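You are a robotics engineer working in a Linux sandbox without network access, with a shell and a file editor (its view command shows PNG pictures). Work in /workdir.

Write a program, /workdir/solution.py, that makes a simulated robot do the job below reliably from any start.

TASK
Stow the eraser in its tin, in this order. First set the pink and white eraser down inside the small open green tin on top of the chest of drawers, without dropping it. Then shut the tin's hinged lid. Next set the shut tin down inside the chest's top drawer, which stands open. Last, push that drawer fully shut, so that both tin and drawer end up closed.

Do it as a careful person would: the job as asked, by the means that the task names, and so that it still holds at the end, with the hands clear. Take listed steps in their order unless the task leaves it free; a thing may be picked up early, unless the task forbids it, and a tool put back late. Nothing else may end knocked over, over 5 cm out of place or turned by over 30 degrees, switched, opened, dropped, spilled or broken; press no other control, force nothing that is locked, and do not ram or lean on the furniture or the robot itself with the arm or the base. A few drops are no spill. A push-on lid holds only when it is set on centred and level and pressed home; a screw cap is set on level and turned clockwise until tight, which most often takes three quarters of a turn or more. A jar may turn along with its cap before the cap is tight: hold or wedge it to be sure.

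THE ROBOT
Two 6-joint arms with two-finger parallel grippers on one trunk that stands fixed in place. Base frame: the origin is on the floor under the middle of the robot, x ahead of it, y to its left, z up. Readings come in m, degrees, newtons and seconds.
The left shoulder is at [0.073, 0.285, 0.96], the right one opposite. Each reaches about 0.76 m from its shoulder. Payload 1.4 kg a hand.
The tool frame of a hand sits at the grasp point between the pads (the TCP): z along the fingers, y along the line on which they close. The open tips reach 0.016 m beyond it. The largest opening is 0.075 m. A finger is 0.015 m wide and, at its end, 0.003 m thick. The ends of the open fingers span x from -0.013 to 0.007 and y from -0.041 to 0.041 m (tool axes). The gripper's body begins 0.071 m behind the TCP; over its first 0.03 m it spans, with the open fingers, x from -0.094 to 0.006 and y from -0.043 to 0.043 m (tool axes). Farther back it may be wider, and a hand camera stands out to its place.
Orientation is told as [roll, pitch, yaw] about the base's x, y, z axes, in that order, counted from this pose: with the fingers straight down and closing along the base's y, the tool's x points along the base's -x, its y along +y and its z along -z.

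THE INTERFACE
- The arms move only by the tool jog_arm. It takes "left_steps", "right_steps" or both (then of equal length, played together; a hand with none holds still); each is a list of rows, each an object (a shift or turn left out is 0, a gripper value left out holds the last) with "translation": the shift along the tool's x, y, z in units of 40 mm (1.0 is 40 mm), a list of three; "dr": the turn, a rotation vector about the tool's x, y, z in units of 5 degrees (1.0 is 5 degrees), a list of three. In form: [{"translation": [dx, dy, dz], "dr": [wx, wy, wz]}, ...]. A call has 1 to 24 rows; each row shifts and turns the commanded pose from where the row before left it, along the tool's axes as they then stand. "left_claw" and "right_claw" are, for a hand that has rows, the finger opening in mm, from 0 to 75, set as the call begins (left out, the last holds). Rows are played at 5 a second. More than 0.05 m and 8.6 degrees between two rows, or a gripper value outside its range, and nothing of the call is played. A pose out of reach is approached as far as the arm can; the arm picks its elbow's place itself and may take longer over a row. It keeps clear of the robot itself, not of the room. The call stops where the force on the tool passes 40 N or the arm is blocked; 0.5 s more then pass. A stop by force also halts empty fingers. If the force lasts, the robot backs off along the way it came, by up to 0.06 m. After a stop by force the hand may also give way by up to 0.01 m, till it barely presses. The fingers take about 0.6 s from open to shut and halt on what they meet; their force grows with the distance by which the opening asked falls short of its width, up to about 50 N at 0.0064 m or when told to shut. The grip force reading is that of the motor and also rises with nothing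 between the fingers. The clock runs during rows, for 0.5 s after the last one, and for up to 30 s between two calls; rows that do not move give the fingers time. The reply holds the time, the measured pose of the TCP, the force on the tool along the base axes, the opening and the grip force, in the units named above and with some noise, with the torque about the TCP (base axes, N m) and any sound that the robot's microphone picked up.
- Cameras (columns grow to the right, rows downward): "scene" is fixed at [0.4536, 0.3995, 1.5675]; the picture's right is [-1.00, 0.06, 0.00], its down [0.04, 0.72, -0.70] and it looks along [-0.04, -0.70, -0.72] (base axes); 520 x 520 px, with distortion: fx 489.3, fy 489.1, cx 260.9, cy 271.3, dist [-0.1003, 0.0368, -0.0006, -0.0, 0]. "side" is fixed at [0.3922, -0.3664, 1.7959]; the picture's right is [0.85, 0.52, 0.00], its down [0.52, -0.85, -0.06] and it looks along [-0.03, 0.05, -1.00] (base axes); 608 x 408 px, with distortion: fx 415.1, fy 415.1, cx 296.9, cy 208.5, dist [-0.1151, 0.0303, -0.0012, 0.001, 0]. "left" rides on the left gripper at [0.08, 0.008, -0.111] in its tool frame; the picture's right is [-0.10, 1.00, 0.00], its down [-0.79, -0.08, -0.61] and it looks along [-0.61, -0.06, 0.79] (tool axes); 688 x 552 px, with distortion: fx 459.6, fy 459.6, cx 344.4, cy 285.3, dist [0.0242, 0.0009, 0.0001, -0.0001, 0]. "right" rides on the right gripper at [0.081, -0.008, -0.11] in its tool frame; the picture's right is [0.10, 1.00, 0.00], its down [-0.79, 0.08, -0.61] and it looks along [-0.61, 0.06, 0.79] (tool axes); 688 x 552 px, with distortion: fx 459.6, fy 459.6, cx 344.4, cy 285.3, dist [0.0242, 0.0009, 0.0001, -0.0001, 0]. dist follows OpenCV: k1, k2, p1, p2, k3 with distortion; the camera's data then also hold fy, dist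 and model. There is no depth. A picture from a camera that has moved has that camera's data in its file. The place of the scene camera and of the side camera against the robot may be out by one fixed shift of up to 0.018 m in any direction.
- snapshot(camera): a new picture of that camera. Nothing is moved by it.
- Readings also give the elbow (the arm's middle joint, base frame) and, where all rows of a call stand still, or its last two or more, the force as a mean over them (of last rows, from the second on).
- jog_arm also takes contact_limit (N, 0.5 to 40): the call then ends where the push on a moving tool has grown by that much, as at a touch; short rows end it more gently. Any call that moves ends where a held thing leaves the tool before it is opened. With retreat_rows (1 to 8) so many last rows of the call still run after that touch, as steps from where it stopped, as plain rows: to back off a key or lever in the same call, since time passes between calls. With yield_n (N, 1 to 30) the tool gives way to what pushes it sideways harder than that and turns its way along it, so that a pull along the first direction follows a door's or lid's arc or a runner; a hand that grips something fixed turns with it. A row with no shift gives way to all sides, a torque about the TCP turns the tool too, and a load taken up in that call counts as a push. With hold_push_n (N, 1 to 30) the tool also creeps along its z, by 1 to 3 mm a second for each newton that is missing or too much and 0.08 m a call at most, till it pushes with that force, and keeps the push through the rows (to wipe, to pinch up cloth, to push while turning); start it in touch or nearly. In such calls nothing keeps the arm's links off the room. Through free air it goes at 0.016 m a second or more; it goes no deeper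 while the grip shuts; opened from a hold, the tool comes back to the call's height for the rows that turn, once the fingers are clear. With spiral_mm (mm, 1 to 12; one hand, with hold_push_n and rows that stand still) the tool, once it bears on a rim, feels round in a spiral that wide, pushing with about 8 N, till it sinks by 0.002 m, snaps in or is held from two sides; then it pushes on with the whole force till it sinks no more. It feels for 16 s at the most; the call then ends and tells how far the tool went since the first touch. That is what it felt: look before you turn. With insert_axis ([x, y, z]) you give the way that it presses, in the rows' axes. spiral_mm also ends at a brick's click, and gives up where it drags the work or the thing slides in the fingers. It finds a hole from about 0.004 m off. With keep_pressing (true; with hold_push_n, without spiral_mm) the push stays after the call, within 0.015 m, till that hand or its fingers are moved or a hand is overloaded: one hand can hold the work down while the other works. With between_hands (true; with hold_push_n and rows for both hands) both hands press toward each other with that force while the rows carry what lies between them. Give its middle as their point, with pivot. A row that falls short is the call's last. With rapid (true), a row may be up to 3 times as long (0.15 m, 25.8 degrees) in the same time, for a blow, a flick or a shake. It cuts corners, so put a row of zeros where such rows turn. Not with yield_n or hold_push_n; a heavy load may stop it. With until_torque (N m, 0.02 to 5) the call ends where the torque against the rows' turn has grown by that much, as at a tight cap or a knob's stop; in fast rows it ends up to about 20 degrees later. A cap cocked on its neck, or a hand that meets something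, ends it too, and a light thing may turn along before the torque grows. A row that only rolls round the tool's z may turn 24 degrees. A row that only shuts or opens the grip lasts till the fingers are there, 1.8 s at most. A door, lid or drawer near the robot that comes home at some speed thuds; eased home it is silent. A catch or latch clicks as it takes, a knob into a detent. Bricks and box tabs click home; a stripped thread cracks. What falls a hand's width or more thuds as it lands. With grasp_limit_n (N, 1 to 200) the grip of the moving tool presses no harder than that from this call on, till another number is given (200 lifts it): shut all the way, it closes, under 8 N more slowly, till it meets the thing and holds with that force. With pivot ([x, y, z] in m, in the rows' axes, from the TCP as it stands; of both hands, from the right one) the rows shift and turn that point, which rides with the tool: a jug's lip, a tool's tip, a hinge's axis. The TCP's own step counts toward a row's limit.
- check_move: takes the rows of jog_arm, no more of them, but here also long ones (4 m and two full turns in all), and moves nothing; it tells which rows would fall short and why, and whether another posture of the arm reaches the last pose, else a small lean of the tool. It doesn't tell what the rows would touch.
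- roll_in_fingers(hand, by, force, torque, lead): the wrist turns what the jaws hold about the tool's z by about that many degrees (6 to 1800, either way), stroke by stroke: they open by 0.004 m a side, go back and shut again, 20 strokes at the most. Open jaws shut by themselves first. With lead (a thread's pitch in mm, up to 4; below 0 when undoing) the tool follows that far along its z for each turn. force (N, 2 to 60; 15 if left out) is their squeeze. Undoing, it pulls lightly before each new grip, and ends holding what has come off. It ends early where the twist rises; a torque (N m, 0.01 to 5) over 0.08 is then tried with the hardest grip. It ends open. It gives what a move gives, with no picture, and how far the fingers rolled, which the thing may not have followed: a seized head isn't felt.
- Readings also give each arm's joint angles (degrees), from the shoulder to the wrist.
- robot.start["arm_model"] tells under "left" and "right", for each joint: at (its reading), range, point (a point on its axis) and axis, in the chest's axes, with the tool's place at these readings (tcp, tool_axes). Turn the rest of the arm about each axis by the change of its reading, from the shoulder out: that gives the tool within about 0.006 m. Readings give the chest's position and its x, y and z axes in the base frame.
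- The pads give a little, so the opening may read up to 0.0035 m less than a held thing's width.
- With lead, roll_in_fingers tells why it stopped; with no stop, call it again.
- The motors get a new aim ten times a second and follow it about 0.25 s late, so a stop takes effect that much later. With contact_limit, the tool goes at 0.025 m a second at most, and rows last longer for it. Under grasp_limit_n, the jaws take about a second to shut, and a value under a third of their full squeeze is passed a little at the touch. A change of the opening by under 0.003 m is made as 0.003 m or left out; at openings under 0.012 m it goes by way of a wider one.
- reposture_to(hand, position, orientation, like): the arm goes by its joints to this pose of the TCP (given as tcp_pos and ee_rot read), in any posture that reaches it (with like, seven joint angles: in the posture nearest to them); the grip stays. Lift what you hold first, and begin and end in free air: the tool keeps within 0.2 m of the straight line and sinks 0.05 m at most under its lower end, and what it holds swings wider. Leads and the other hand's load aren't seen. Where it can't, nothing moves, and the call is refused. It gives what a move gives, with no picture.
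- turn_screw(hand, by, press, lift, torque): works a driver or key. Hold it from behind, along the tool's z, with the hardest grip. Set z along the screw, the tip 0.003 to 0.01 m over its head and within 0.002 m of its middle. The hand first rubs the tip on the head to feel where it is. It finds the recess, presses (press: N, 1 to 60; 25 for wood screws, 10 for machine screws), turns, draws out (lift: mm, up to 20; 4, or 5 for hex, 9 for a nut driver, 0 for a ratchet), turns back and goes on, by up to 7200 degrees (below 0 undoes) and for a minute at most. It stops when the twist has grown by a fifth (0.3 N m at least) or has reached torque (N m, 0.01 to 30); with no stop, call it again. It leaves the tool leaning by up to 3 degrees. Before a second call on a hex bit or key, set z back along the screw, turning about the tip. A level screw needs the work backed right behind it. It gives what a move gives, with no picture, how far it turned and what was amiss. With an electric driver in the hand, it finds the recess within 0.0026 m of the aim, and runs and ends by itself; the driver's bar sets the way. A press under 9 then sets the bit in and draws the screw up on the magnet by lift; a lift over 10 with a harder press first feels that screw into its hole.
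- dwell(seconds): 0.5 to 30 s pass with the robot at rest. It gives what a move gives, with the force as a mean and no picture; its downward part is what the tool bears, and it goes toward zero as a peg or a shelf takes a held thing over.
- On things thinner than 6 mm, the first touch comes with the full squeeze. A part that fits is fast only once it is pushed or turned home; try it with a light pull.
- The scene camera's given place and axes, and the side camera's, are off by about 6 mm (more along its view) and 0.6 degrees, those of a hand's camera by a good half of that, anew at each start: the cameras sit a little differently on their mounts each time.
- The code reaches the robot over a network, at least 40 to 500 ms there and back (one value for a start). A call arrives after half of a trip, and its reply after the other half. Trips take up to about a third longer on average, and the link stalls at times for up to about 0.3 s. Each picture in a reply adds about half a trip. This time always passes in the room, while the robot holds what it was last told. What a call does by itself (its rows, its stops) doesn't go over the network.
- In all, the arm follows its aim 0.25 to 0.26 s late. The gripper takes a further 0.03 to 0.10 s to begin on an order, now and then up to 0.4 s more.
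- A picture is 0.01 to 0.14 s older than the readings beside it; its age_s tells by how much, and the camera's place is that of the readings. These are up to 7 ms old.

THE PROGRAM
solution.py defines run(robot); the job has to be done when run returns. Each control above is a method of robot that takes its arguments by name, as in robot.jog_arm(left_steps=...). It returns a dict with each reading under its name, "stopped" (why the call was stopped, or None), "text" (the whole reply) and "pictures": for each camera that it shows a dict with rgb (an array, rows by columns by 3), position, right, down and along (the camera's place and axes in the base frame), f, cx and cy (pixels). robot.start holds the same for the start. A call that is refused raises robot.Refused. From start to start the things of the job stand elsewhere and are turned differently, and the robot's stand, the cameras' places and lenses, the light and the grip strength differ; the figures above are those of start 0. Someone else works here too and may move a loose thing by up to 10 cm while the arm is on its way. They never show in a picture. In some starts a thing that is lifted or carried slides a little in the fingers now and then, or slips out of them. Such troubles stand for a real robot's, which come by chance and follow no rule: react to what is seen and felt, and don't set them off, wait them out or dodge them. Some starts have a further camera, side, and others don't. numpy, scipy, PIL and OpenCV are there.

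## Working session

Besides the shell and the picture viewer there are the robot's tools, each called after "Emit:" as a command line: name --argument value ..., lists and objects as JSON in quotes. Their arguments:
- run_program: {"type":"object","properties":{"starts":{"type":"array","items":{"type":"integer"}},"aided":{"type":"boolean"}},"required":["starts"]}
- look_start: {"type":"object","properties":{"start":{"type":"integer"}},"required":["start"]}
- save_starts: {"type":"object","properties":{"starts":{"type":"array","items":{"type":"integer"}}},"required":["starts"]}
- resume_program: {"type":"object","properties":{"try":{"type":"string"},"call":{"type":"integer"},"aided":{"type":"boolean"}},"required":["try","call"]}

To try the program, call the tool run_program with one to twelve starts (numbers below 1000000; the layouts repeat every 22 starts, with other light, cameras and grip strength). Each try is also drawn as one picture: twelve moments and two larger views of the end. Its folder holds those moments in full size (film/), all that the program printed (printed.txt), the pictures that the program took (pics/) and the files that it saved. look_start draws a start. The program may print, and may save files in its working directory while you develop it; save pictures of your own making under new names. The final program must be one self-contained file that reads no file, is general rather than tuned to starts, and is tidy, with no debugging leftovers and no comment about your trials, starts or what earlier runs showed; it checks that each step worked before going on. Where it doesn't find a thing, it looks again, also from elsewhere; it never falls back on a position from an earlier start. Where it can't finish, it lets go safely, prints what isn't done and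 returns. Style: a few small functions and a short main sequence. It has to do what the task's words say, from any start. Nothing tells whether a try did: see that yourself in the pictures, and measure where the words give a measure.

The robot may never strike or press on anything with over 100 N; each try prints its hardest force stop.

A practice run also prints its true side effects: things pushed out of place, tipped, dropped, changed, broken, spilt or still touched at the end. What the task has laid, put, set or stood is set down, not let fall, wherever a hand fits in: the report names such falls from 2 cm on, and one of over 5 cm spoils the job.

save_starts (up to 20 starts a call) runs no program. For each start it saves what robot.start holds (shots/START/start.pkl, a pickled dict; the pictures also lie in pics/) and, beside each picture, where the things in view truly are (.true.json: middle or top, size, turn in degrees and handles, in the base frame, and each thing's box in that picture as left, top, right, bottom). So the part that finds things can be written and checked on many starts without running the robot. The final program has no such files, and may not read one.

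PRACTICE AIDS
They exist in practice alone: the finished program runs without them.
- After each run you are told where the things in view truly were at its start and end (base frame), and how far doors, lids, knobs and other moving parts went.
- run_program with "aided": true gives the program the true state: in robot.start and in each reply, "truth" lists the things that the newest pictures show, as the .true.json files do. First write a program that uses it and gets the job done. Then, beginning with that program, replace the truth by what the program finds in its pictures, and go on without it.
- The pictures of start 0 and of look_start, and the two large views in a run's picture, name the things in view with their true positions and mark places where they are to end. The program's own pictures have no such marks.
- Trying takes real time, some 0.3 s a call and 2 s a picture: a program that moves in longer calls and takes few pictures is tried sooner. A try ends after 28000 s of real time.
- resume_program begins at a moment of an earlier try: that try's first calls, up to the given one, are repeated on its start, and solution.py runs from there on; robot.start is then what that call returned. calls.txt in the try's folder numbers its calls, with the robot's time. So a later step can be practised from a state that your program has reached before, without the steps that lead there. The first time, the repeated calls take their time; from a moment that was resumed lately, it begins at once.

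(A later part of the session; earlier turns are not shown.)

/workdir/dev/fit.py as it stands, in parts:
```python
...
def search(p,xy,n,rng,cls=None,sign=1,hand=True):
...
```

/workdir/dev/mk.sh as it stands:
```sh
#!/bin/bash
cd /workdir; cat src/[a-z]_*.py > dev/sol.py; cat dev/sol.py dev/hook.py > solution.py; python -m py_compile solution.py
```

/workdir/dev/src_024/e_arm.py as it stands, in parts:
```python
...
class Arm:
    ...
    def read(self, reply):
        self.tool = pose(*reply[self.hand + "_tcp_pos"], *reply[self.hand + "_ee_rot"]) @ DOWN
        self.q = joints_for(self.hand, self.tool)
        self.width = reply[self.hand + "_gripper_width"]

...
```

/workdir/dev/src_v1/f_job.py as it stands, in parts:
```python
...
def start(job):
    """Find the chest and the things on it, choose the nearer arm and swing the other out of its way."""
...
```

View /workdir/runs/023_start243/film.png

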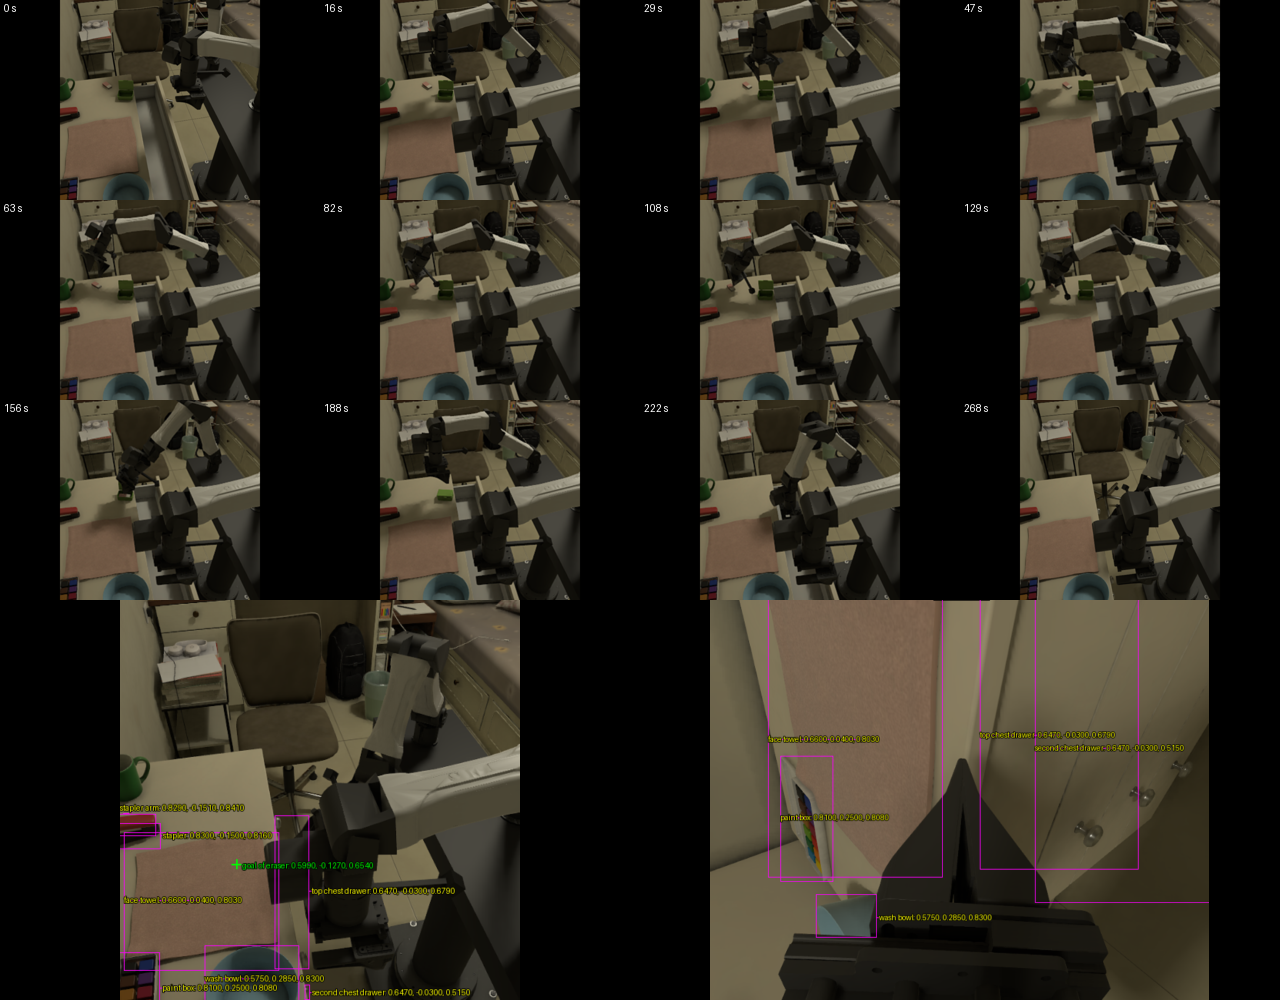

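```bash
cd /workdir; ls runs/023_start243/pics/*right.png | tr '\n' ' '; cat dev/mont.py; python - <<'EOF'
import cv2,glob,numpy as np,json
fs=sorted(glob.glob('runs/023_start243/pics/*right.png'))
fs=[f for f in fs if 25<=int(f.split('/')[-1][:3])<=75]
ims=[]
for f in fs:
    im=cv2.imread(f); im=np.clip(im*1.5,0,255).astype(np.uint8)[60:420,120:560]
    cv2.putText(im,f.split('/')[-1][:3],(5,20),0,.7,(0,255,255),2); ims.append(im)
while len(ims)%4: ims.append(ims[0]*0)
cv2.imwrite('dev/m0.png',np.vstack([np.hstack(ims[i:i+4]) for i in range(0,len(ims),4)]))
EOF
```

```text
runs/023_start243/pics/000_right.png runs/023_start243/pics/006_right.png runs/023_start243/pics/011_right.png runs/023_start243/pics/016_right.png runs/023_start243/pics/018_right.png runs/023_start243/pics/021_right.png runs/023_start243/pics/027_right.png runs/023_start243/pics/029_right.png runs/023_start243/pics/038_right.png runs/023_start243/pics/042_right.png runs/023_start243/pics/044_right.png runs/023_start243/pics/055_right.png runs/023_start243/pics/058_right.png runs/023_start243/pics/060_right.png runs/023_start243/pics/071_right.png runs/023_start243/pics/074_right.png runs/023_start243/pics/076_right.png runs/023_start243/pics/082_right.png runs/023_start243/pics/085_right.png runs/023_start243/pics/087_right.png runs/023_start243/pics/093_right.png runs/023_start243/pics/097_right.png runs/023_start243/pics/101_right.png runs/023_start243/pics/112_right.png runs/023_start243/pics/114_right.png runs/023_start243/pics/118_right.png runs/023_start243/pics/120_right.png runs/023_start243/pics/126_right.png runs/023_start243/pics/128_right.png runs/023_start243/pics/130_right.png runs/023_start243/pics/137_right.png import cv2,sys,numpy as np
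def mont(files,cols,w,out,labels=None,gain=1.0):
    ims=[]
    for i,f in enumerate(files):
        im=cv2.imread(f) if isinstance(f,str) else f
        if im is None: im=np.zeros((100,100,3),np.uint8)
        im=np.clip(im*gain,0,255).astype(np.uint8)
        h=int(im.shape[0]*w/im.shape[1]); im=cv2.resize(im,(w,h),interpolation=cv2.INTER_AREA if w<im.shape[1] else cv2.INTER_CUBIC)
        cv2.putText(im,str(labels[i]) if labels else '',(5,20),0,0.6,(0,255,255),2)
        ims.append(im)
    H=max(i.shape[0] for i in ims)
    ims=[np.pad(i,((0,H-i.shape[0]),(0,0),(0,0))) for i in ims]
    while len(ims)%cols: ims.append(np.zeros_like(ims[0]))
    cv2.imwrite(out,np.vstack([np.hstack(ims[i:i+cols]) for i in range(0,len(ims),cols)]))
if __name__=='__main__':
    for k in range(4):
        r=list(range(k*6,k*6+6))
        mont([f'shots/{s}/pics/000_scene.png' for s in r],3,560,f'dev/m{k}.png',r,1.3)
```

View /workdir/dev/m0.png

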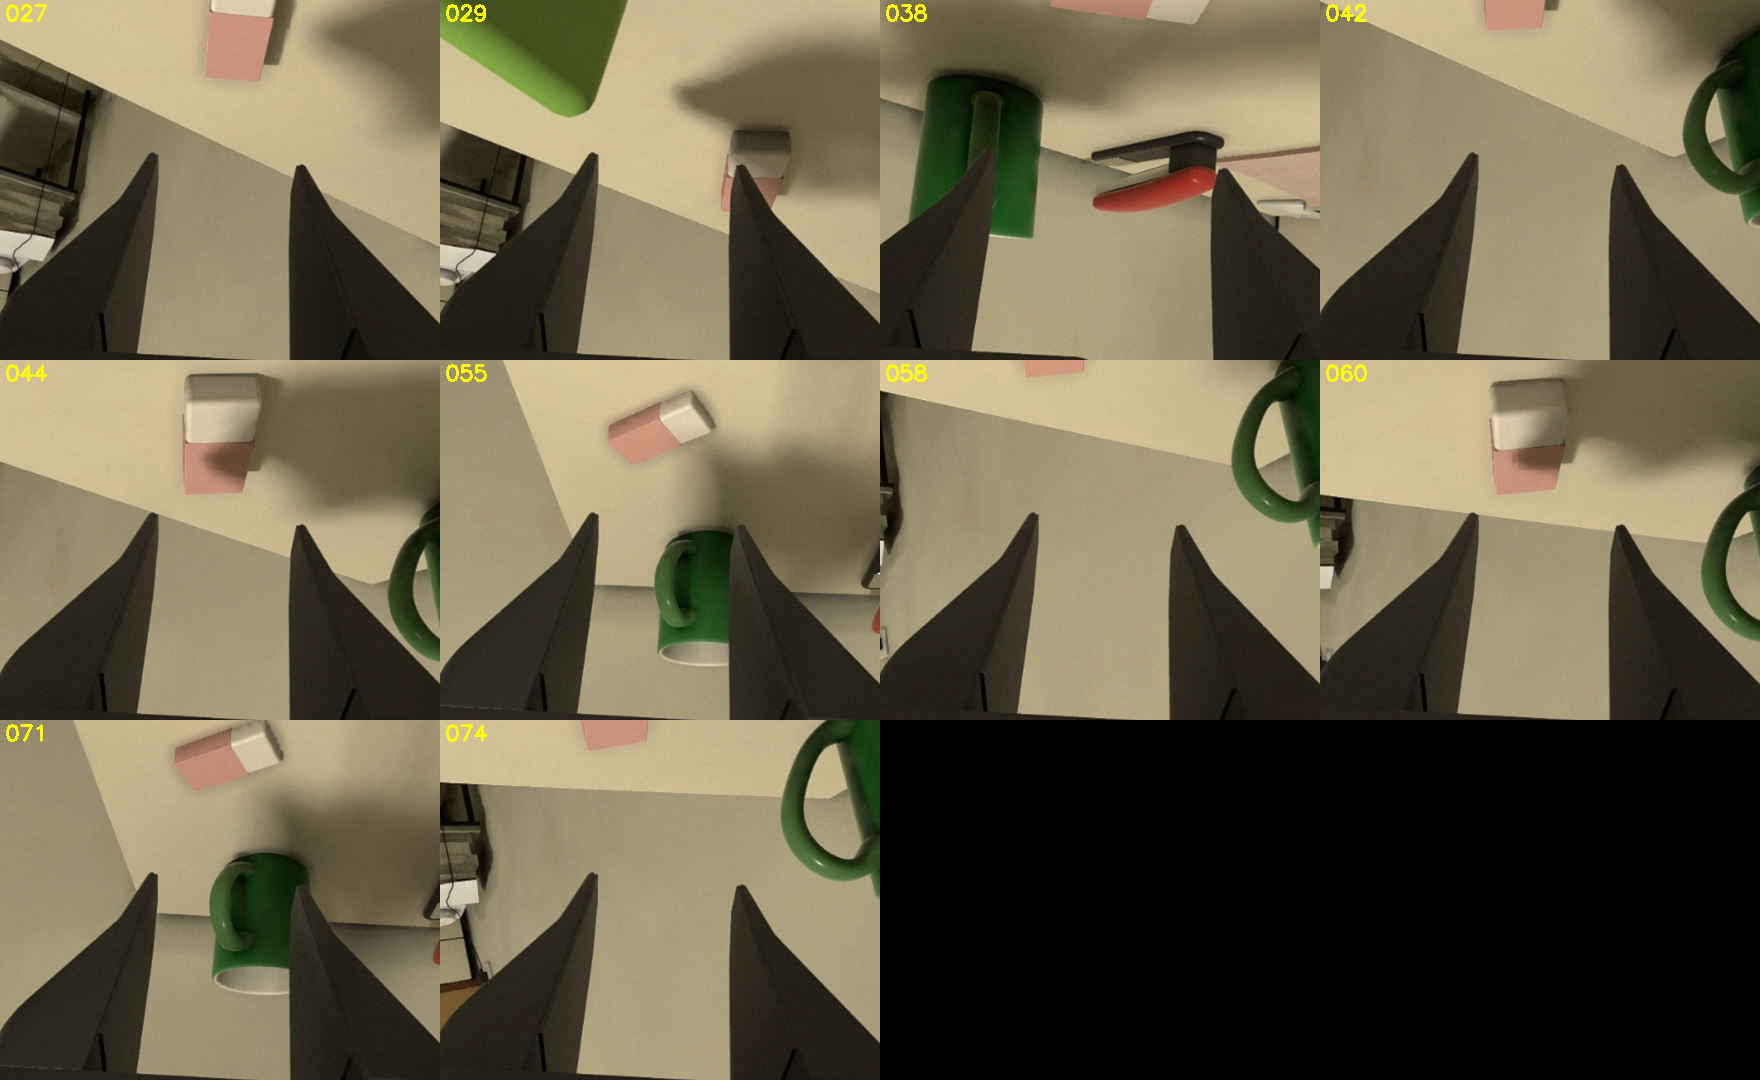

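```bash
cd /workdir; sed -i 's/^_NOSIDE = .*/_NOSIDE = False/' dev/hook.py; bash dev/mk.sh; cat dev/lg.py; sed -n 1,200p runs/023_start240/calls.txt | awk '{printf "%s:%s%s ", $1,$2,substr($4,1,1)}'
```

```text
import sys,re,glob
run=sorted(glob.glob('runs/'+sys.argv[1]))[-1];a,b=map(int,sys.argv[2].split('-')) if len(sys.argv)>2 else (0,999);n=0;last=None
for l in open(run+'/log.txt'):
    l=l.rstrip()
    if l.startswith('PIC'):n=int(l.split()[1])
    if l.startswith('  TRUE'):
        l=' '.join(x.strip() for x in l[6:].split(';') if x.strip().startswith(('eraser','mint')));l=l.replace('mint tin','tin').replace(', ',' ')
        if l==last:continue
        last=l;l='  T '+l
    if l.startswith('     tin'):
        if 'e' not in sys.argv[3:]:continue
        l='   '+l.split(' open')[0].strip()
    if l.startswith('MOV'):
        if 'm' in sys.argv[3:]:continue
        l=re.sub(r' q \[.*','',l)
    l=re.sub(r' b\d\.\d\d| m\d\.\d\d| s\d\.\d\d','',l)
    l=re.sub(r'(?<=\S) +',' ',l).replace('[ ','[').replace('stow_','').replace('get_ready','ready').replace('>look_at>look','').replace('>look_at','')
    if a<=n<=b:print(l[:200])
1:4.4s 2:5.7s 3:9.8j 4:13.6j 5:14.0s 6:14.7s 7:15.6s 8:16.5s 9:17.1s 10:18.1s 11:19.0s 12:19.6s 13:20.5s 14:24.9j 15:25.3s 16:25.9s 17:26.8s 18:27.6s 19:28.3s 20:29.2s 21:30.0s 22:30.6s 23:31.6s 24:37.8j 25:38.2s 26:42.2j 27:42.6s 28:45.9j 29:46.3s 30:47.2s 31:48.2s 32:51.9j 33:56.0j 34:56.4s 35:59.4j 36:59.9s 37:63.4j 38:64.9j 39:68.7j 40:70.6j 41:71.0s 42:76.3j 43:76.7s 44:79.1j 45:79.5s 46:81.6j 47:84.3j 48:86.6j 49:88.5j 50:89.8j 51:90.2s 52:93.2j 53:97.9j 54:99.9j 55:100.2s 56:101.2s 57:103.1j 58:103.4s 59:106.4j 60:110.9j 61:113.6j 62:115.3j 63:117.2j 64:119.2j 65:121.7j 66:126.1j 67:126.4s 68:130.6j 69:131.0s 70:133.8j 71:135.4j 72:135.8s 73:138.2j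 74:138.6s 75:141.1j 76:142.8j 77:146.3j 78:148.0j 79:148.4s 80:153.2j 81:153.6s 82:155.6j 83:156.0s 84:161.6j 85:164.2j 86:166.6j 87:168.9j 88:172.0j 89:172.4s 90:178.5j 91:183.6j 92:189.3j 93:191.7j 94:193.4j 95:195.1j 96:197.0j 97:199.3j 98:202.5j 
```

Emit:
run_program --starts '[243,240,235]' --aided true

```text
start 243: the program ran to its end; ended at 199 s after 86 calls; force stops 0; side effects: none; picture: runs/024_start243/film.png
truly, at the start (base frame, m): eraser middle [0.622, -0.345, 0.806], turned -56.0 degrees; mint tin top [0.533, -0.24, 0.802], turned 176.0 degrees; mint tin lid middle [0.524, -0.275, 0.849], turned to 105.0 degrees (shut 0.0, open 105.0); mint tin middle [0.533, -0.24, 0.813], turned 166.0 degrees; top chest drawer inside top [0.537, -0.03, 0.653], turned -90.0 degrees; top chest drawer middle [0.477, -0.03, 0.679], slid to 0.17 (shut 0.0, open 0.343); face towel middle [0.66, 0.04, 0.803], its own corners [[0.801, 0.188, 0.803], [0.524, 0.182, 0.806], [0.523, -0.101, 0.803], [0.804, -0.091, 0.803]], 100% lying open; hairbrush middle [0.538, 0.16, 0.673], turned -90.0 degrees; wash bowl middle [0.575, 0.285, 0.83], turned 180.0 degrees
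truly, at the end (base frame, m): eraser middle [0.599, -0.131, 0.663], turned -89.0 degrees; mint tin top [0.598, -0.127, 0.654], turned 100.0 degrees; mint tin lid middle [0.598, -0.127, 0.683], turned to -0.0 degrees (shut 0.0, open 105.0); mint tin middle [0.598, -0.127, 0.666], turned 90.0 degrees; top chest drawer middle [0.647, -0.03, 0.679], slid to -0.0 (shut 0.0, open 0.343); face towel middle [0.66, 0.04, 0.803], its own corners [[0.801, 0.188, 0.803], [0.524, 0.182, 0.806], [0.523, -0.101, 0.803], [0.804, -0.091, 0.803]], 100% lying open; wash bowl middle [0.575, 0.285, 0.83], turned 180.0 degrees; hairbrush middle [0.709, 0.16, 0.673], turned -90.0 degrees; stapler middle [0.83, -0.15, 0.816], turned -170.0 degrees; second chest drawer middle [0.647, -0.03, 0.515], slid to 0.0 (shut 0.0, open 0.343); stapler arm middle [0.829, -0.151, 0.841], turned to -0.0 degrees (shut 0.0, open 9.0); paint box middle [0.81, 0.25, 0.808], turned -90.0 degrees
truly, parts that move: mint tin lid turns from 0 (shut) to 105 (open) degrees: 105 at the start, -0 to 105 on the way, -0 at the end; top chest drawer slides from 0 (shut) to 343 (open) mm: 170 at the start, 0 to 170 on the way, -0 at the end; stapler arm turns from 0 (shut) to 9 (open) degrees: -0 at the start, -0 to -0 on the way, -0 at the end; second chest drawer slides from 0 (shut) to 343 (open) mm: 0 at the start, 0 to 0 on the way, 0 at the end
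Done: the eraser is in the shut tin, and the tin in the shut drawer.

start 240: the program ran to its end; ended at 216 s after 98 calls; force stops 0; side effects: none; picture: runs/024_start240/film.png
truly, at the start (base frame, m): eraser middle [0.346, -0.651, 0.806], turned -96.0 degrees; mint tin top [0.486, -0.568, 0.802], turned 59.0 degrees; mint tin lid middle [0.459, -0.544, 0.849], turned to 105.0 degrees (shut 0.0, open 105.0); mint tin middle [0.486, -0.568, 0.813], turned 49.0 degrees; top chest drawer inside top [0.571, -0.401, 0.653], turned -135.0 degrees; top chest drawer middle [0.528, -0.359, 0.679], slid to 0.17 (shut 0.0, open 0.343)
truly, at the end (base frame, m): eraser middle [0.509, -0.544, 0.663], turned 44.0 degrees; mint tin lid middle [0.509, -0.545, 0.683], turned to -0.0 degrees (shut 0.0, open 105.0); mint tin middle [0.509, -0.545, 0.666], turned -134.0 degrees; top chest drawer middle [0.649, -0.479, 0.679], slid to -0.0 (shut 0.0, open 0.343); face towel middle [0.707, -0.438, 0.803], its own corners [[0.912, -0.433, 0.803], [0.711, -0.241, 0.806], [0.51, -0.441, 0.803], [0.716, -0.633, 0.803]], 100% lying open; wash bowl middle [0.82, -0.205, 0.83], turned 135.0 degrees; hairbrush middle [0.827, -0.388, 0.673], turned -135.0 degrees; stapler middle [0.693, -0.693, 0.816], turned 145.0 degrees; second chest drawer middle [0.648, -0.478, 0.515], slid to 0.0 (shut 0.0, open 0.343); stapler arm middle [0.692, -0.692, 0.841], turned to -0.0 degrees (shut 0.0, open 9.0)
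truly, parts that move: mint tin lid turns from 0 (shut) to 105 (open) degrees: 105 at the start, -0 to 105 on the way, -0 at the end; top chest drawer slides from 0 (shut) to 343 (open) mm: 170 at the start, 0 to 170 on the way, -0 at the end; stapler arm turns from 0 (shut) to 9 (open) degrees: -0 at the start, -0 to -0 on the way, -0 at the end; second chest drawer slides from 0 (shut) to 343 (open) mm: 0 at the start, 0 to 0 on the way, 0 at the end; third chest drawer slides from 0 (shut) to 343 (open) mm: 0 at the start, 0 to 0 on the way, 0 at the end
Done: the eraser is in the shut tin, and the tin in the shut drawer.

start 235: the program ran to its end; ended at 224 s after 118 calls; force stops 0; side effects: none; picture: runs/024_start235/film.png
truly, at the start (base frame, m): eraser middle [0.522, -0.379, 0.806], turned 88.0 degrees; mint tin top [0.519, -0.184, 0.802], turned 173.0 degrees; mint tin lid middle [0.508, -0.219, 0.849], turned to 105.0 degrees (shut 0.0, open 105.0); mint tin middle [0.519, -0.184, 0.813], turned 163.0 degrees; top chest drawer inside top [0.537, -0.03, 0.653], turned -90.0 degrees; top chest drawer middle [0.477, -0.03, 0.679], slid to 0.17 (shut 0.0, open 0.343); wash bowl middle [0.575, 0.285, 0.83], turned 180.0 degrees; hairbrush middle [0.538, 0.16, 0.673], turned -90.0 degrees; face towel middle [0.66, 0.04, 0.803], its own corners [[0.801, 0.188, 0.803], [0.524, 0.182, 0.806], [0.523, -0.101, 0.803], [0.804, -0.091, 0.803]], 100% lying open
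truly, at the end (base frame, m): eraser middle [0.597, -0.128, 0.663], turned 94.0 degrees; mint tin lid middle [0.597, -0.13, 0.683], turned to -0.0 degrees (shut 0.0, open 105.0); mint tin middle [0.597, -0.13, 0.666], turned -89.0 degrees; top chest drawer middle [0.647, -0.03, 0.679], slid to -0.0 (shut 0.0, open 0.343); face towel middle [0.66, 0.04, 0.803], its own corners [[0.801, 0.188, 0.803], [0.524, 0.182, 0.806], [0.523, -0.101, 0.803], [0.804, -0.091, 0.803]], 100% lying open; wash bowl middle [0.575, 0.285, 0.83], turned 180.0 degrees; hairbrush middle [0.709, 0.16, 0.673], turned -90.0 degrees; stapler middle [0.83, -0.15, 0.816], turned -170.0 degrees; second chest drawer middle [0.647, -0.03, 0.515], slid to 0.0 (shut 0.0, open 0.343); stapler arm middle [0.829, -0.151, 0.841], turned to -0.0 degrees (shut 0.0, open 9.0)
truly, parts that move: mint tin lid turns from 0 (shut) to 105 (open) degrees: 105 at the start, -0 to 105 on the way, -0 at the end; top chest drawer slides from 0 (shut) to 343 (open) mm: 170 at the start, -0 to 170 on the way, -0 at the end; stapler arm turns from 0 (shut) to 9 (open) degrees: -0 at the start, -0 to -0 on the way, -0 at the end; second chest drawer slides from 0 (shut) to 343 (open) mm: 0 at the start, 0 to 0 on the way, 0 at the end
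Done: the eraser is in the shut tin, and the tin in the shut drawer.
```

```bash
cd /workdir; python dev/lg.py 024_start243 14-24 e; echo; python dev/lg.py 024_start240 0-30 | grep -v "^  T"
```

```text
PIC 14 right eraser>pick_up>look 0.3s seen ce steady ce 3 e82/83 c53/53
   tin [44.7 -211.8 0.0|0.0 0.0 165.7|104.6] er [133.0 -316.2 0.0|0.0 0.0 -56.3|0.0]
MOV eraser>pick_up t51 ok at [121.9 -307.4 39.8] [-1.9 -29.1 -55.4] err [-5.5 0.7 -15.4] F [6.2 0.1 -0.5] w 46.0
PIC 15 right eraser>pick_up>look 0.3s seen ce steady ce 1 e74/76 c29/29
   tin [44.7 -211.9 0.0|0.0 0.0 165.7|104.6] er [132.9 -316.3 0.0|0.0 0.0 -56.2|0.0]
MOV eraser>pick_up t55 ok at [127.4 -307.3 30.7] [-0.5 -29.7 -55.9] err [-0.1 0.8 2.7] F [0.9 0.5 -1.1] w 46.0
MOV eraser>pick_up t56 ok at [129.2 -310.5 26.8] [0.5 -30.3 -56.6] err [1.8 -2.4 7. ] F [14.1 0.8 -1.3] w 46.0
GRIP eraser>pick_up 0.0 w 21.7
MOV eraser>pick_up t61 ok at [127. -307.5 42.5] [0.3 -30.1 -56.3] err [-0.4 0.6 -2.3] F [-1.2 0.4 -2.7] w 21.7
  T eraser: [0.621 -0.344 0.823] yaw -57.0 tilt 1 tin lid: 105.0 tin: [0.533 -0.24 0.813] yaw 166.0 tilt 0
PIC 16 right eraser>pick_up>look 0.3s seen ce steady ce 0 e34/34 c36/36
   tin [44.7 -211.9 0.0|0.0 0.0 165.7|104.6] er [-6.6 0.0 -25.3|-0.6 30.5 0.4|0.0]
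MOV eraser>set_down t67 ok at [39. -205.6 96.4] [-8. -30.5 -10.6] err [0.5 1.4 -2.1] F [-3.2 -1.4 -1.8] w 21.7
  T eraser: [0.536 -0.241 0.879] yaw -15.0 tilt 9 tin lid: 105.0 tin: [0.533 -0.24 0.813] yaw 166.0 tilt 0
PIC 17 right eraser>set_down>look 0.3s seen cet steady cet 6 t133/135 e34/34 c49/49
   tin [44.7 -211.8 0.0|0.0 0.0 165.8|104.7] er [-6.5 0.0 -25.2|-0.7 30.7 0.5|0.0]
MOV eraser>set_down t69 ok at [39.6 -206.5 75.9] [-7.9 -31. -10.8] err [1.2 0.5 7.5] F [-0.1 0.1 1.2] w 21.7
  T eraser: [0.537 -0.24 0.858] yaw -15.0 tilt 9 tin lid: 105.0 tin: [0.533 -0.24 0.813] yaw 166.0 tilt 0
PIC 18 right eraser>set_down>look 0.6s seen cet steady cet 5 t141/161 e35/35 c44/44
   tin [44.7 -211.8 0.0|0.0 0.0 165.9|104.7] er [-6.5 0.0 -25.2|-0.8 30.8 0.5|0.0]
MOV eraser>set_down t72 ok at [36.2 -207.8 50.3] [-8.5 -30.4 -10.1] err [-2.1 -0.8 -3.2] F [-3.3 -1.4 -0.3] w 21.7
MOV eraser>set_down t74 ok at [40.4 -206.1 30.5] [-8. -30.7 -10.1] err [2. 0.9 4.1] F [-1.2 -0.2 2.1] w 21.7
GRIP eraser>set_down>release 26.5 w 26.7
MOV eraser>set_down t79 ok at [39.1 -206.4 59.7] [-7.9 -30.6 -10.1] err [0.7 0.6 -3.7] F [-0.9 0.5 -2.3] w 26.7
MOV eraser>set_down>rise t81 ok at [39.9 -206.2 71.9] [-7.9 -30.7 -10.1] err [0.8 0.2 1.9] F [0.1 0.5 -1.9] w 26.7
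  T eraser: [0.538 -0.239 0.81] yaw -14.0 tilt 0 tin lid: 105.0 tin: [0.533 -0.239 0.813] yaw 166.0 tilt 0
PIC 19 right eraser>set_down>look 0.9s seen cet steady cet 8 e80/80 t161/179 c42/42
   tin [44.7 -211.8 0.0|0.0 0.0 165.8|104.8] er [50.1 -212.0 3.3|0.0 0.0 -14.5|0.0]
GRIP eraser 46.0 w 45.7
GRIP shut_lid 0.0 w 0.0
MOV shut_lid t92 ok at [30.4 -273.2 125.9] [1.2 -1.3 -44.2] err [0.6 -2.2 5.6] F [-4.1 1.9 -0.4] w 0.0
PIC 20 right shut_lid>look 0.5s seen cet steady cet 13 e70/87 t94/111 c35/35
   tin [44.8 -211.6 0.0|0.0 0.0 165.9|104.8] er [49.3 -211.5 3.9|0.0 0.0 -14.3|0.0]
MOV shut_lid t96 ok at [29. -270.1 74.9] [0. 0.3 -44.2] err [-0.9 0.6 -0.5] F [-2.6 1.3 1. ] w 0.0
MOV shut_lid t100 ok at [45. -203.6 63. ] [-0.4 0.1 -43.7] err [-1.6 0.9 -2. ] F [-7.8 -1.3 -0.4] w 0.0
   TEXT heard: thud
MOV shut_lid t102 ok at [46.4 -198. 49.8] [-0.2 0.2 -44. ] err [-1.8 -0.1 0.1] F [1.7 -1.5 3.3] w 0.0
MOV shut_lid>press t104 ok at [46.3 -197.9 49.4] [-0.3 0.2 -44. ] err [-1.9 -0. 4.7] F [-4.8 -0.8 2.6] w 0.0
MOV shut_lid>press t106 ok at [46.7 -198. 49.3] [-0.2 0.2 -44. ] err [-1.6 -0.1 9.6] F [9.6 -0.4 7.6] w 0.0
MOV shut_lid>rise t108 ok at [47.1 -195.8 91.4] [0.7 -0.5 -43.9] err [0.4 2.2 1.4] F [1.8 -0.8 0.2] w 0.0
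GRIP shut_lid 71.0 w 71.5
MOV shut_lid>find t113 ok at [30.2 -213.9 124.9] [0.1 -5.1 6.7] err [-1. -0.7 -5.2] F [7.8 0.4 1.4] w 71.5
  T eraser: [0.539 -0.236 0.81] yaw -15.0 tilt 0 tin lid: -0.0 tin: [0.534 -0.236 0.813] yaw 165.0 tilt 0
PIC 21 right shut_lid>find 0.3s seen ct steady c 8 t87/103 c53/53
   tin [46.3 -207.6 0.0|0.0 0.0 164.9|-1.1] er [49.3 -211.6 3.9|0.0 0.0 -14.3|0.0]
MOV shut_lid>find t117 ok at [34.1 -209.9 129.9] [-5.9 -1.7 77.5] err [1.3 -0.5 -0.2] F [6.3 1.1 0.6] w 71.5
PIC 22 right shut_lid>find 0.2s seen ct steady ct 7 t90/104 c50/50
   tin [46.0 -207.2 0.0|0.0 0.0 165.1|0.4] er [49.3 -211.6 3.9|0.0 0.0 -14.3|0.0]
MOV shut_lid>find t123 ok at [31. -209.6 131.3] [5.7 -1.9 -62.4] err [-1.4 -0.7 1.3] F [1.6 0.6 -0.1] w 71.5
PIC 23 right shut_lid>find 0.2s seen ct steady ct 7 t89/101 c43/45
   tin [46.1 -207.6 0.0|0.0 0.0 165.2|0.1] er [49.3 -211.6 3.9|0.0 0.0 -14.3|0.0]
GRIP tin>pick_up>plan 71.0 w 71.5
MOV tin>pick_up t129 ok at [40.1 -205.1 95.9] [1. -2.2 -15. ] err [-0.2 1. 2.6] F [-9.1 -1.4 -2.4] w 71.5
PIC 24 right tin>pick_up>look 0.3s seen ct steady ct 4 t85/101 c39/39
   tin [46.1 -207.7 0.0|0.0 0.0 165.2|0.0] er [49.3 -211.6 3.9|0.0 0.0 -14.3|0.0]
MOV tin>pick_up t131 ok at [37.4 -205.7 58.7] [-0.2 0.3 -14.9] err [-2.9 0.5 0.2] F [-1.4 -0.8 0.9] w 71.5

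CHEST ['scene', 'side'] [540.0 -375.0 800.0|0.0 0.0 -45.0|170.0] diff [540.0 -375.0 800.0|0.0 0.0 -45.0|170.0] 7.2s
PIC 1 scene ready>survey 0.8s seen cet steady ce 2 e13/13 t41/42 c147/155
PIC 2 side ready>survey 0.4s seen cet steady cet 3 e20/20 t26/29 c148/152
MOV ready>find t15 ok at [79.4 -183.3 126.6] [-0.2 -11.4 12.2] err [-1.6 -0.2 -3.4] F [-10.8 -1.5 -4.1] w 74.9
PIC 3 scene ready>find>survey 0.4s seen ce steady ce 1 e11/12 c39/50
PIC 4 side ready>find>survey 0.3s seen ce steady ce 0 e19/20 c154/155
PIC 5 scene ready>find>survey 0.3s seen ce steady ce 1 e12/13 c37/47
PIC 6 side ready>find>survey 0.5s seen ce steady ce 0 e20/20 c152/153
PIC 7 scene ready>find>survey 0.5s seen ce steady ce 1 e12/13 c38/49
PIC 8 side ready>find>survey 0.3s seen ce steady ce 0 e20/20 c151/151
PIC 9 right ready>find 0.4s seen t steady t 5 f103/117 t76/86 c1/1
MOV ready>find t26 ok at [94.8 -180.1 133.8] [-6. -2.4 81.8] err [-0.1 -0.1 3.9] F [-0.4 1.1 -1. ] w 74.9
PIC 10 scene ready>find>survey 0.4s seen ce steady ce 1 e12/13 c43/53
PIC 11 side ready>find>survey 0.2s seen ce steady ce 0 e19/19 c155/157
PIC 12 scene ready>find>survey 0.3s seen ce steady ce 1 e12/13 c43/53
PIC 13 side ready>find>survey 0.2s seen ce steady ce 0 e19/20 c152/154
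PIC 14 scene ready>find>survey 0.4s seen ce steady ce 1 e13/13 c42/53
PIC 15 side ready>find>survey 0.2s seen ce steady ce 0 e19/20 c152/153
PIC 16 right ready>find 0.3s seen ct steady ct 17 t135/142 c29/29
MOV ready>find t40 ok at [94.7 -180.3 131.7] [5.8 -2.3 -58.6] err [1.8 -0.6 1.8] F [3.6 -0.4 2.1] w 74.9
PIC 17 right ready>find 0.3s seen ct steady ct 8 t121/128 c40/42
MOV ready t44 ok at [156.8 -258.6 234.4] [0.1 -35.7 2.6] err [1.2 -1. -5.7] F [5.4 0.3 1.5] w 74.9
PIC 18 right ready 0.3s seen c steady c 1 c32/41
MOV ready t48 ok at [-31.9 -351.9 241.3] [-0.1 -11.7 -11.4] err [-1.9 -2. 1.2] F [6.1 -1.4 3. ] w 74.9
PIC 19 right ready 0.3s seen cet steady cet 5 e51/51 t109/111 c87/91
PIC 20 scene ready>survey 0.5s seen ce steady ce 1 e12/13 c47/51
PIC 21 side ready>survey 0.4s seen cet steady cet 1 e19/19 t38/38 c167/170
CHEST ['scene', 'side', 'right'] [525.0 -365.0 800.0|0.0 0.0 -44.9|170.0] diff [-0.9 1.0 0.0|0.0 0.0 0.0|-1.1] 1.2s
GRIP eraser 46.0 w 46.1
MOV eraser>pick_up t59 ok at [63.6 -326.6 90.9] [0.3 -0.3 -50.5] err [0.9 4.4 1.6] F [-5.9 1.1 -0.6] w 46.1
PIC 22 right eraser>pick_up>look 0.3s seen ce steady ce 3 e84/84 c31/31
MOV eraser>pick_up t63 ok at [65. -332.1 55.7] [0.3 -0.3 -50.8] err [2.3 -1. 1.5] F [0.6 0.4 2. ] w 46.1
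PIC 23 right eraser>pick_up>look 0.2s seen ce steady ce 4 e89/90 c27/27
MOV eraser>pick_up t66 ok at [61.6 -331.1 26.4] [-0.1 0.2 -50.7] err [-1.1 0. -1.1] F [1.1 0.4 1.5] w 46.1
MOV eraser>pick_up t68 ok at [62.3 -331. 20.5] [0. -0. -50.7] err [-0.3 0.2 1.1] F [-0.3 -0.3 1.9] w 46.1
GRIP eraser>pick_up 0.0 w 22.1
MOV eraser>pick_up t74 ok at [61.8 -331.2 38.6] [-0.6 0.8 -50.7] err [-0.8 -0.1 -6.1] F [3.9 0.1 -2. ] w 22.1
PIC 24 right eraser>pick_up>look 0.2s seen ce steady ce 1 e31/31 c25/25
MOV eraser>set_down t79 ok at [115.8 -169.6 88.9] [-0.1 0.9 -86.3] err [8.9 1.2 -0. ] F [-4.8 0.3 -1. ] w 22.1
PIC 25 right eraser>set_down>look 0.5s seen cet steady cet 6 t144/161 e30/30 c29/29
MOV eraser>set_down t82 ok at [102. -171.8 55. ] [-5.4 0.4 -86.2] err [-4.9 -0.9 -4.9] F [-8.2 -0.4 -1.9] w 22.1
PIC 26 right eraser>set_down>look 0.5s seen cet steady cet 5 t105/115 e31/31 c31/31
MOV eraser>set_down t85 ok at [105.2 -171.5 40.3] [-4.9 0.4 -86.3] err [-1.8 -0.6 -4.5] F [7.8 1. -0.2] w 22.1
MOV eraser>set_down t87 ok at [110. -170. 21.6] [-3.9 0.5 -86.1] err [2.9 0.9 4.1] F [6.5 -0.4 0.7] w 22.1
GRIP eraser>set_down>release 26.5 w 26.2
MOV eraser>set_down t92 ok at [111.8 -169.2 66.1] [-2.6 0.7 -86.4] err [4.6 1.6 12. ] F [-8.1 -0.8 -1.4] w 26.2
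PIC 27 right eraser>set_down>look 0.5s seen cet steady cet 22 e88/89 t108/131 c31/31
GRIP eraser 46.0 w 46.1
GRIP shut_lid 0.0 w 0.0
MOV shut_lid t102 ok at [53.3 -181.1 120.8] [0.3 0.4 -86.8] err [4.7 0.8 0.4] F [6.1 0.8 1.2] w 0.0
PIC 28 right shut_lid>look 0.5s seen cet steady cet 7 e71/71 t88/113 c44/48
MOV shut_lid t105 ok at [50.6 -182.1 75.7] [0.5 0. -86.2] err [1.8 0.4 0.5] F [1.6 0.4 1.9] w 0.0
MOV shut_lid t110 ok at [117.1 -178. 65.9] [0.3 -0.4 -86.4] err [0.1 0.2 1.1] F [-8.3 -0.6 -1.6] w 0.0
MOV shut_lid t112 ok at [126.1 -177.2 51.8] [0.4 -0.1 -86.4] err [2.3 0.5 2.3] F [-2.5 0.5 1.2] w 0.0
   TEXT heard: thud
MOV shut_lid>press t114 ok at [126.2 -177.2 51.3] [0.9 0.1 -86.2] err [2.3 0.6 6.9] F [10.4 1.9 4.1] w 0.0
MOV shut_lid>press t116 ok at [125.9 -177.1 49.9] [1. 0.6 -86.1] err [2. 0.6 10.5] F [-4.8 -1.1 4.1] w 0.0
MOV shut_lid>rise t118 ok at [126.5 -177.3 89.5] [2.4 0.7 -86.2] err [0.7 -0.2 -0.4] F [1.3 0.8 0.2] w 0.0
GRIP shut_lid 71.0 w 71.0
MOV shut_lid>find t125 ok at [80.4 -183.6 124.2] [0.2 -10.7 12.1] err [-2.2 0.9 -6.1] F [7.2 0.3 0.1] w 71.0
PIC 29 right shut_lid>find 0.4s seen t steady t 6 t103/107 c8/8
MOV shut_lid>find t130 ok at [100.3 -180.6 131.4] [-6.2 -1.9 82.1] err [1. -0.2 1.5] F [-6.5 -3. -1.9] w 71.0
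PIC 30 right shut_lid>find 0.2s seen ct steady ct 4 t90/100 c19/21
GRIP tin>pick_up>plan 71.0 w 71.0
MOV tin>pick_up t134 ok at [112.5 -184. 91. ] [-1.8 -0.3 94. ] err [-0.1 -0.7 -2.4] F [-8. -1.3 -0.7] w 71.0
```

```bash
cd /workdir; python dev/lg.py 024_start235 0-60 m | grep -v "^  T" | cut -c1-130
```

```text
CHEST ['scene', 'side'] [485.0 -20.0 800.0|0.0 0.0 0.0|170.0] diff [485.0 -20.0 800.0|0.0 0.0 0.0|170.0] 7.6s
PIC 1 scene ready>survey 0.6s seen cet steady c 5 e9/12 t49/54 c110/125
PIC 2 side ready>survey 0.4s seen ct steady c 21 t33/39 c140/140
PIC 3 scene ready>find>survey 0.2s seen c steady c 1 c67/91
PIC 4 side ready>find>survey 0.3s seen ce steady c 8 e11/18 c132/135
PIC 5 scene ready>find>survey 0.2s seen c steady c 1 c68/91
PIC 6 side ready>find>survey 0.4s seen ce steady ce 4 e12/18 c129/131
PIC 7 scene ready>find>survey 0.3s seen c steady c 1 c66/90
PIC 8 side ready>find>survey 0.3s seen ce steady ce 3 e12/18 c132/133
PIC 9 right ready>find 0.4s seen ct steady c 18 f102/119 t121/127 c38/39
PIC 10 scene ready>find>survey 0.3s seen c steady c 1 c65/90
PIC 11 side ready>find>survey 0.3s seen ce steady ce 7 e16/18 c132/136
PIC 12 scene ready>find>survey 0.3s seen c steady c 1 c62/88
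PIC 13 side ready>find>survey 0.2s seen ce steady ce 6 e14/18 c136/142
PIC 14 scene ready>find>survey 0.3s seen c steady c 1 c63/91
PIC 15 side ready>find>survey 0.2s seen ce steady ce 8 e17/18 c136/140
PIC 16 right ready>find 0.2s seen ct steady c 10 t97/122 c49/49
PIC 17 scene ready>find>survey 0.3s seen c steady c 1 c69/92
PIC 18 side ready>find>survey 0.3s seen c steady c 0 c135/138
PIC 19 scene ready>find>survey 0.2s seen c steady c 1 c67/91
PIC 20 side ready>find>survey 0.4s seen c steady c 0 c134/135
PIC 21 scene ready>find>survey 0.4s seen c steady c 1 c67/90
PIC 22 side ready>find>survey 0.4s seen c steady c 0 c135/136
PIC 23 right ready>find 0.5s seen ct steady ct 5 t177/195 c18/21
PIC 24 scene ready>find>survey 0.4s seen c steady c 1 c64/90
PIC 25 side ready>find>survey 0.3s seen ce steady ce 6 e16/18 c137/139
PIC 26 scene ready>find>survey 0.4s seen c steady c 1 c68/92
PIC 27 side ready>find>survey 0.2s seen ce steady ce 4 e17/18 c135/137
PIC 28 scene ready>find>survey 0.4s seen c steady c 1 c64/89
PIC 29 side ready>find>survey 0.2s seen ce steady ce 3 e15/18 c135/136
PIC 30 right ready>find 0.3s seen ct steady ct 5 t104/125 c13/16
PIC 31 right ready>find 0.4s seen cet steady ce 7 e53/60 t168/183 c41/42
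PIC 32 right ready>find 0.6s seen ct steady ct 3 t119/129 c44/44
PIC 33 right ready 0.2s seen c steady c 2 c37/37
PIC 34 right ready 0.5s seen cet steady cet 8 e54/56 t82/83 c92/96
PIC 35 scene ready>survey 0.4s seen c steady c 1 c69/90
PIC 36 side ready>survey 0.5s seen cet steady cet 6 e17/18 t28/42 c151/152
CHEST ['scene', 'side', 'right'] [485.0 -30.0 800.0|0.0 0.0 -0.0|170.0] diff [0.7 -2.4 0.0|0.0 0.0 0.0|-0.7] 1.3s
GRIP eraser 46.0 w 46.1
PIC 37 right eraser>pick_up>look 0.5s seen cet steady cet 4 e79/79 t37/39 c55/55
PIC 38 right eraser>pick_up>look 0.3s seen ce steady ce 21 e86/87 c47/47
GRIP eraser>pick_up 0.0 w 22.1
PIC 39 right eraser>pick_up>look 0.3s seen ce steady ce 3 e29/31 c40/41
PIC 40 right eraser>set_down>look 0.6s seen cet steady cet 5 t153/168 e28/29 c41/41
PIC 41 right eraser>set_down>look 0.6s seen cet steady cet 5 t113/128 e27/29 c25/26
GRIP eraser>set_down>release 26.5 w 26.1
PIC 42 right eraser>set_down>look 1.2s seen cet steady cet 5 e80/81 t122/142 c35/36
GRIP eraser 46.0 w 46.1
GRIP shut_lid 0.0 w 0.0
PIC 43 right shut_lid>look 0.5s seen cet steady cet 16 e59/77 t94/132 c52/52
   TEXT heard: thud
GRIP shut_lid 71.0 w 71.5
PIC 44 right shut_lid>find 0.3s seen ct steady ct 4 t98/102 c29/32
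PIC 45 right shut_lid>find 0.5s seen ct steady ct 7 t91/104 c50/51
GRIP tin>pick_up>plan 71.0 w 71.5
PIC 46 right tin>pick_up>look 0.4s seen ct steady ct 7 t81/93 c36/36
PIC 47 right tin>pick_up>look 0.2s seen ct steady ct 3 t82/91 c25/25
GRIP tin>pick_up 0.0 w 49.8
PIC 48 right tin>pick_up>look 0.3s seen ct steady ct 5 t30/37 c28/28
PIC 49 right tin>set_down>look 0.3s seen ct steady ct 23 t26/37 c34/35
PIC 50 right tin>set_down>look 0.2s seen ct steady ct 5 t29/35 c28/28
GRIP tin>set_down>release 57.8 w 57.8
PIC 51 right tin>set_down>look 0.2s seen ct steady ct 3 t77/94 c29/29
GRIP shut_drawer 0.0 w 0.0
   TEXT heard: click
```

```bash
cd /workdir; cat > dev/endz.py <<'EOF'
import glob,re,sys,numpy as np
np.set_printoptions(precision=1,suppress=True,linewidth=200)
R={}
for run in sorted(sum([glob.glob('runs/'+p) for p in sys.argv[1:]],[])):
    try:L=open(run+'/log.txt').read().split('\n')
    except OSError:continue
    mv=[]
    for l in L:
        if l.startswith('MOV'):mv.append(l)
        if l.startswith('GRIP') and (re.search(r'pick_up 0\.0',l) or 'release' in l):
            k=l.split()[1];g=lambda m,key:np.array(re.search(key+r' \[([^\]]*)\]',m).group(1).split(),float)
            R.setdefault(k,[]).append((run[5:],g(mv[-1],'err'),g(mv[-2],'err'),g(mv[-1],' q')))
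for k,v in R.items():
    E=np.array([x[1] for x in v]);print(k,len(v),'z pct',np.percentile(E[:,2],[0,5,25,50,75,95,100]),'xy',np.percentile(np.hypot(*E[:,:2].T),[50,95,100]))
    for x in sorted(v,key=lambda x:-abs(x[1][2]))[:6]:print('   ',*x)
EOF
python dev/endz.py '019*' '022*' '024*'; grep -n "T eraser\|MOV stow_eraser>pick_up" runs/024_start243/log.txt | cut -c1-260
```

```text
stow_eraser>pick_up 27 z pct [-2.8 -2.4 -0.9  0.2  1.   4.4  7. ] xy [1.1 2.8 3.3]
    024_start243 [ 1.8 -2.4  7. ] [-0.1  0.8  2.7] [-1. 61. 47. 51. 23. 54.]
    022_start227 [ 3.1 -1.1  4.9] [ 2.4 -0.5  8.1] [ -7.  63.  44.  54. -24. -62.]
    022_start230 [ 0.5 -0.   3.2] [0.  1.2 0.4] [-10.  65.  40.  69.   7.  61.]
    019_start155 [-1.9 -0.  -2.8] [-3.5  0.7 -9.2] [-0. 62. 48. 51. 24. 54.]
    022_start222 [-0.1  0.3  2.5] [0.6 0.2 2.3] [-53.  59.  52.  61. -12. -44.]
    019_start156 [-1.6  0.5 -2.4] [-2.9  0.3 -5.8] [-53.  59.  53.  60. -12. -44.]
stow_tin>pick_up 27 z pct [-4.2 -3.6 -0.8  0.   0.9  3.2  4.2] xy [1.1 2.2 2.8]
    022_start224 [1.7 0.2 4.2] [-0.  -0.5 -0.6] [-14.  59.  49.  54.   8.  28.]
    024_start243 [-2.1 -0.6 -4.2] [-1.5 -0.2 -0.8] [ 6. 64. 44. 71. -1. 22.]
    019_start162 [-2.5  1.3 -3.8] [-3.  -1.3 -5.9] [18. 64. 43. 68.  3. 33.]
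    019_start154 [1.4 0.5 3.3] [-0.6 -0.1  2. ] [-24.  52.  65.  60.  -1. -32.]
    024_start235 [-1.7  0.2 -3.1] [ 0.2 -0.1 -0. ] [12. 63. 45. 72. -1. 30.]
    019_start152 [1.2 1.9 2.9] [-0.3 -0.8  3.9] [-28.  61.  47.  68.   1. -76.]
stow_eraser>set_down>release 15 z pct [1.4 1.6 2.1 2.8 3.8 5.  7. ] xy [1.1 2.7 3. ]
    022_start226 [2.4 0.6 7. ] [-0.5 -0.3 -0.4] [-27.  57.  54.  61.   8.  23.]
    024_start235 [ 2.3 -1.   4.2] [-0.1  0.3  2.7] [14. 57. 55. 63.  6. 30.]
    024_start240 [2.9 0.9 4.1] [-1.8 -0.6 -4.5] [-37.  64.  42.  74.   0.  95.]
    024_start243 [2.  0.9 4.1] [-2.1 -0.8 -3.2] [12. 36. 94. 22. 18. 22.]
    022_start227 [1.1 0.1 3.4] [-0.2 -0.7 -1.8] [ 10.  28. 108.   9.   5.   9.]
    022_start221 [1.2 0.5 3.3] [ 0.4  0.3 -0.6] [13. 36. 94. 22. 18. 22.]
stow_tin>set_down>release 15 z pct [0.8 1.2 1.7 2.1 2.5 3.  3.1] xy [1.  2.  2.3]
    022_start225 [-0.7 -0.6  3.1] [ 0.4 -0.7  0.9] [  8.  43. 132.   4.  -1. -33.]
    022_start220 [0.  0.7 2.9] [ 0.1  0.4 -1. ] [ 14.  45. 124.   6.  -0. -35.]
    022_start223 [0.3 0.8 2.7] [-0.5 -0.6  0.5] [ 21.  59.  91.  32.  -0. -25.]
    022_start230 [-0.3  1.1  2.5] [-1.6  1.2 -0.3] [ 26.  55.  98.  22. -10. -67.]
    022_start229 [0.  1.  2.4] [1.  1.2 0.8] [ 14.  46. 124.   7.  -1. -31.]
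    022_start227 [2.2 0.5 2.3] [-3.2  0.6 -3.3] [ 31.  57.  94.  26.   1. -62.]
48:MOV stow_eraser>pick_up t47 ok at [ 128.9 -308.1   92.7] [  0.7 -30.  -56.4] err [ 1.5 -0.1  3. ] F [-8.9  0.1 -1.5] w 46.0 q [-1. 61. 33. 66. 23. 54.] b [ 0.1  0.5 -0.6  0.8  0.4  0.2]
52:MOV stow_eraser>pick_up t51 ok at [ 121.9 -307.4   39.8] [ -1.9 -29.1 -55.4] err [ -5.5   0.7 -15.4] F [ 6.2  0.1 -0.5] w 46.0 q [-0. 62. 43. 57. 24. 54.] b [-0.1 -0.2 -1.3  0.9  0.1 -0. ]
56:MOV stow_eraser>pick_up t55 ok at [ 127.4 -307.3   30.7] [ -0.5 -29.7 -55.9] err [-0.1  0.8  2.7] F [ 0.9  0.5 -1.1] w 46.0 q [-0. 62. 45. 54. 24. 54.] b [-0.2 -0.9 -0.6  0.2  0.  -0.1]
57:MOV stow_eraser>pick_up t56 ok at [ 129.2 -310.5   26.8] [  0.5 -30.3 -56.6] err [ 1.8 -2.4  7. ] F [14.1  0.8 -1.3] w 46.0 q [-1. 61. 47. 51. 23. 54.] b [ 0.1 -0.6  0.1 -0.5  0.1  0. ]
59:MOV stow_eraser>pick_up t61 ok at [ 127.  -307.5   42.5] [  0.3 -30.1 -56.3] err [-0.4  0.6 -2.3] F [-1.2  0.4 -2.7] w 21.7 q [-0. 60. 46. 54. 23. 54.] b [ 0.1 -0.6  0.1 -0.5  0.1  0. ]
```

```bash
cd /workdir; cat > solution.py <<'EOF'
def run(robot):
    print(robot.start["text"][:900])
    robot.snapshot(camera="right")
    robot.snapshot(camera="scene")
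EOF
```

```text
(no output)
```

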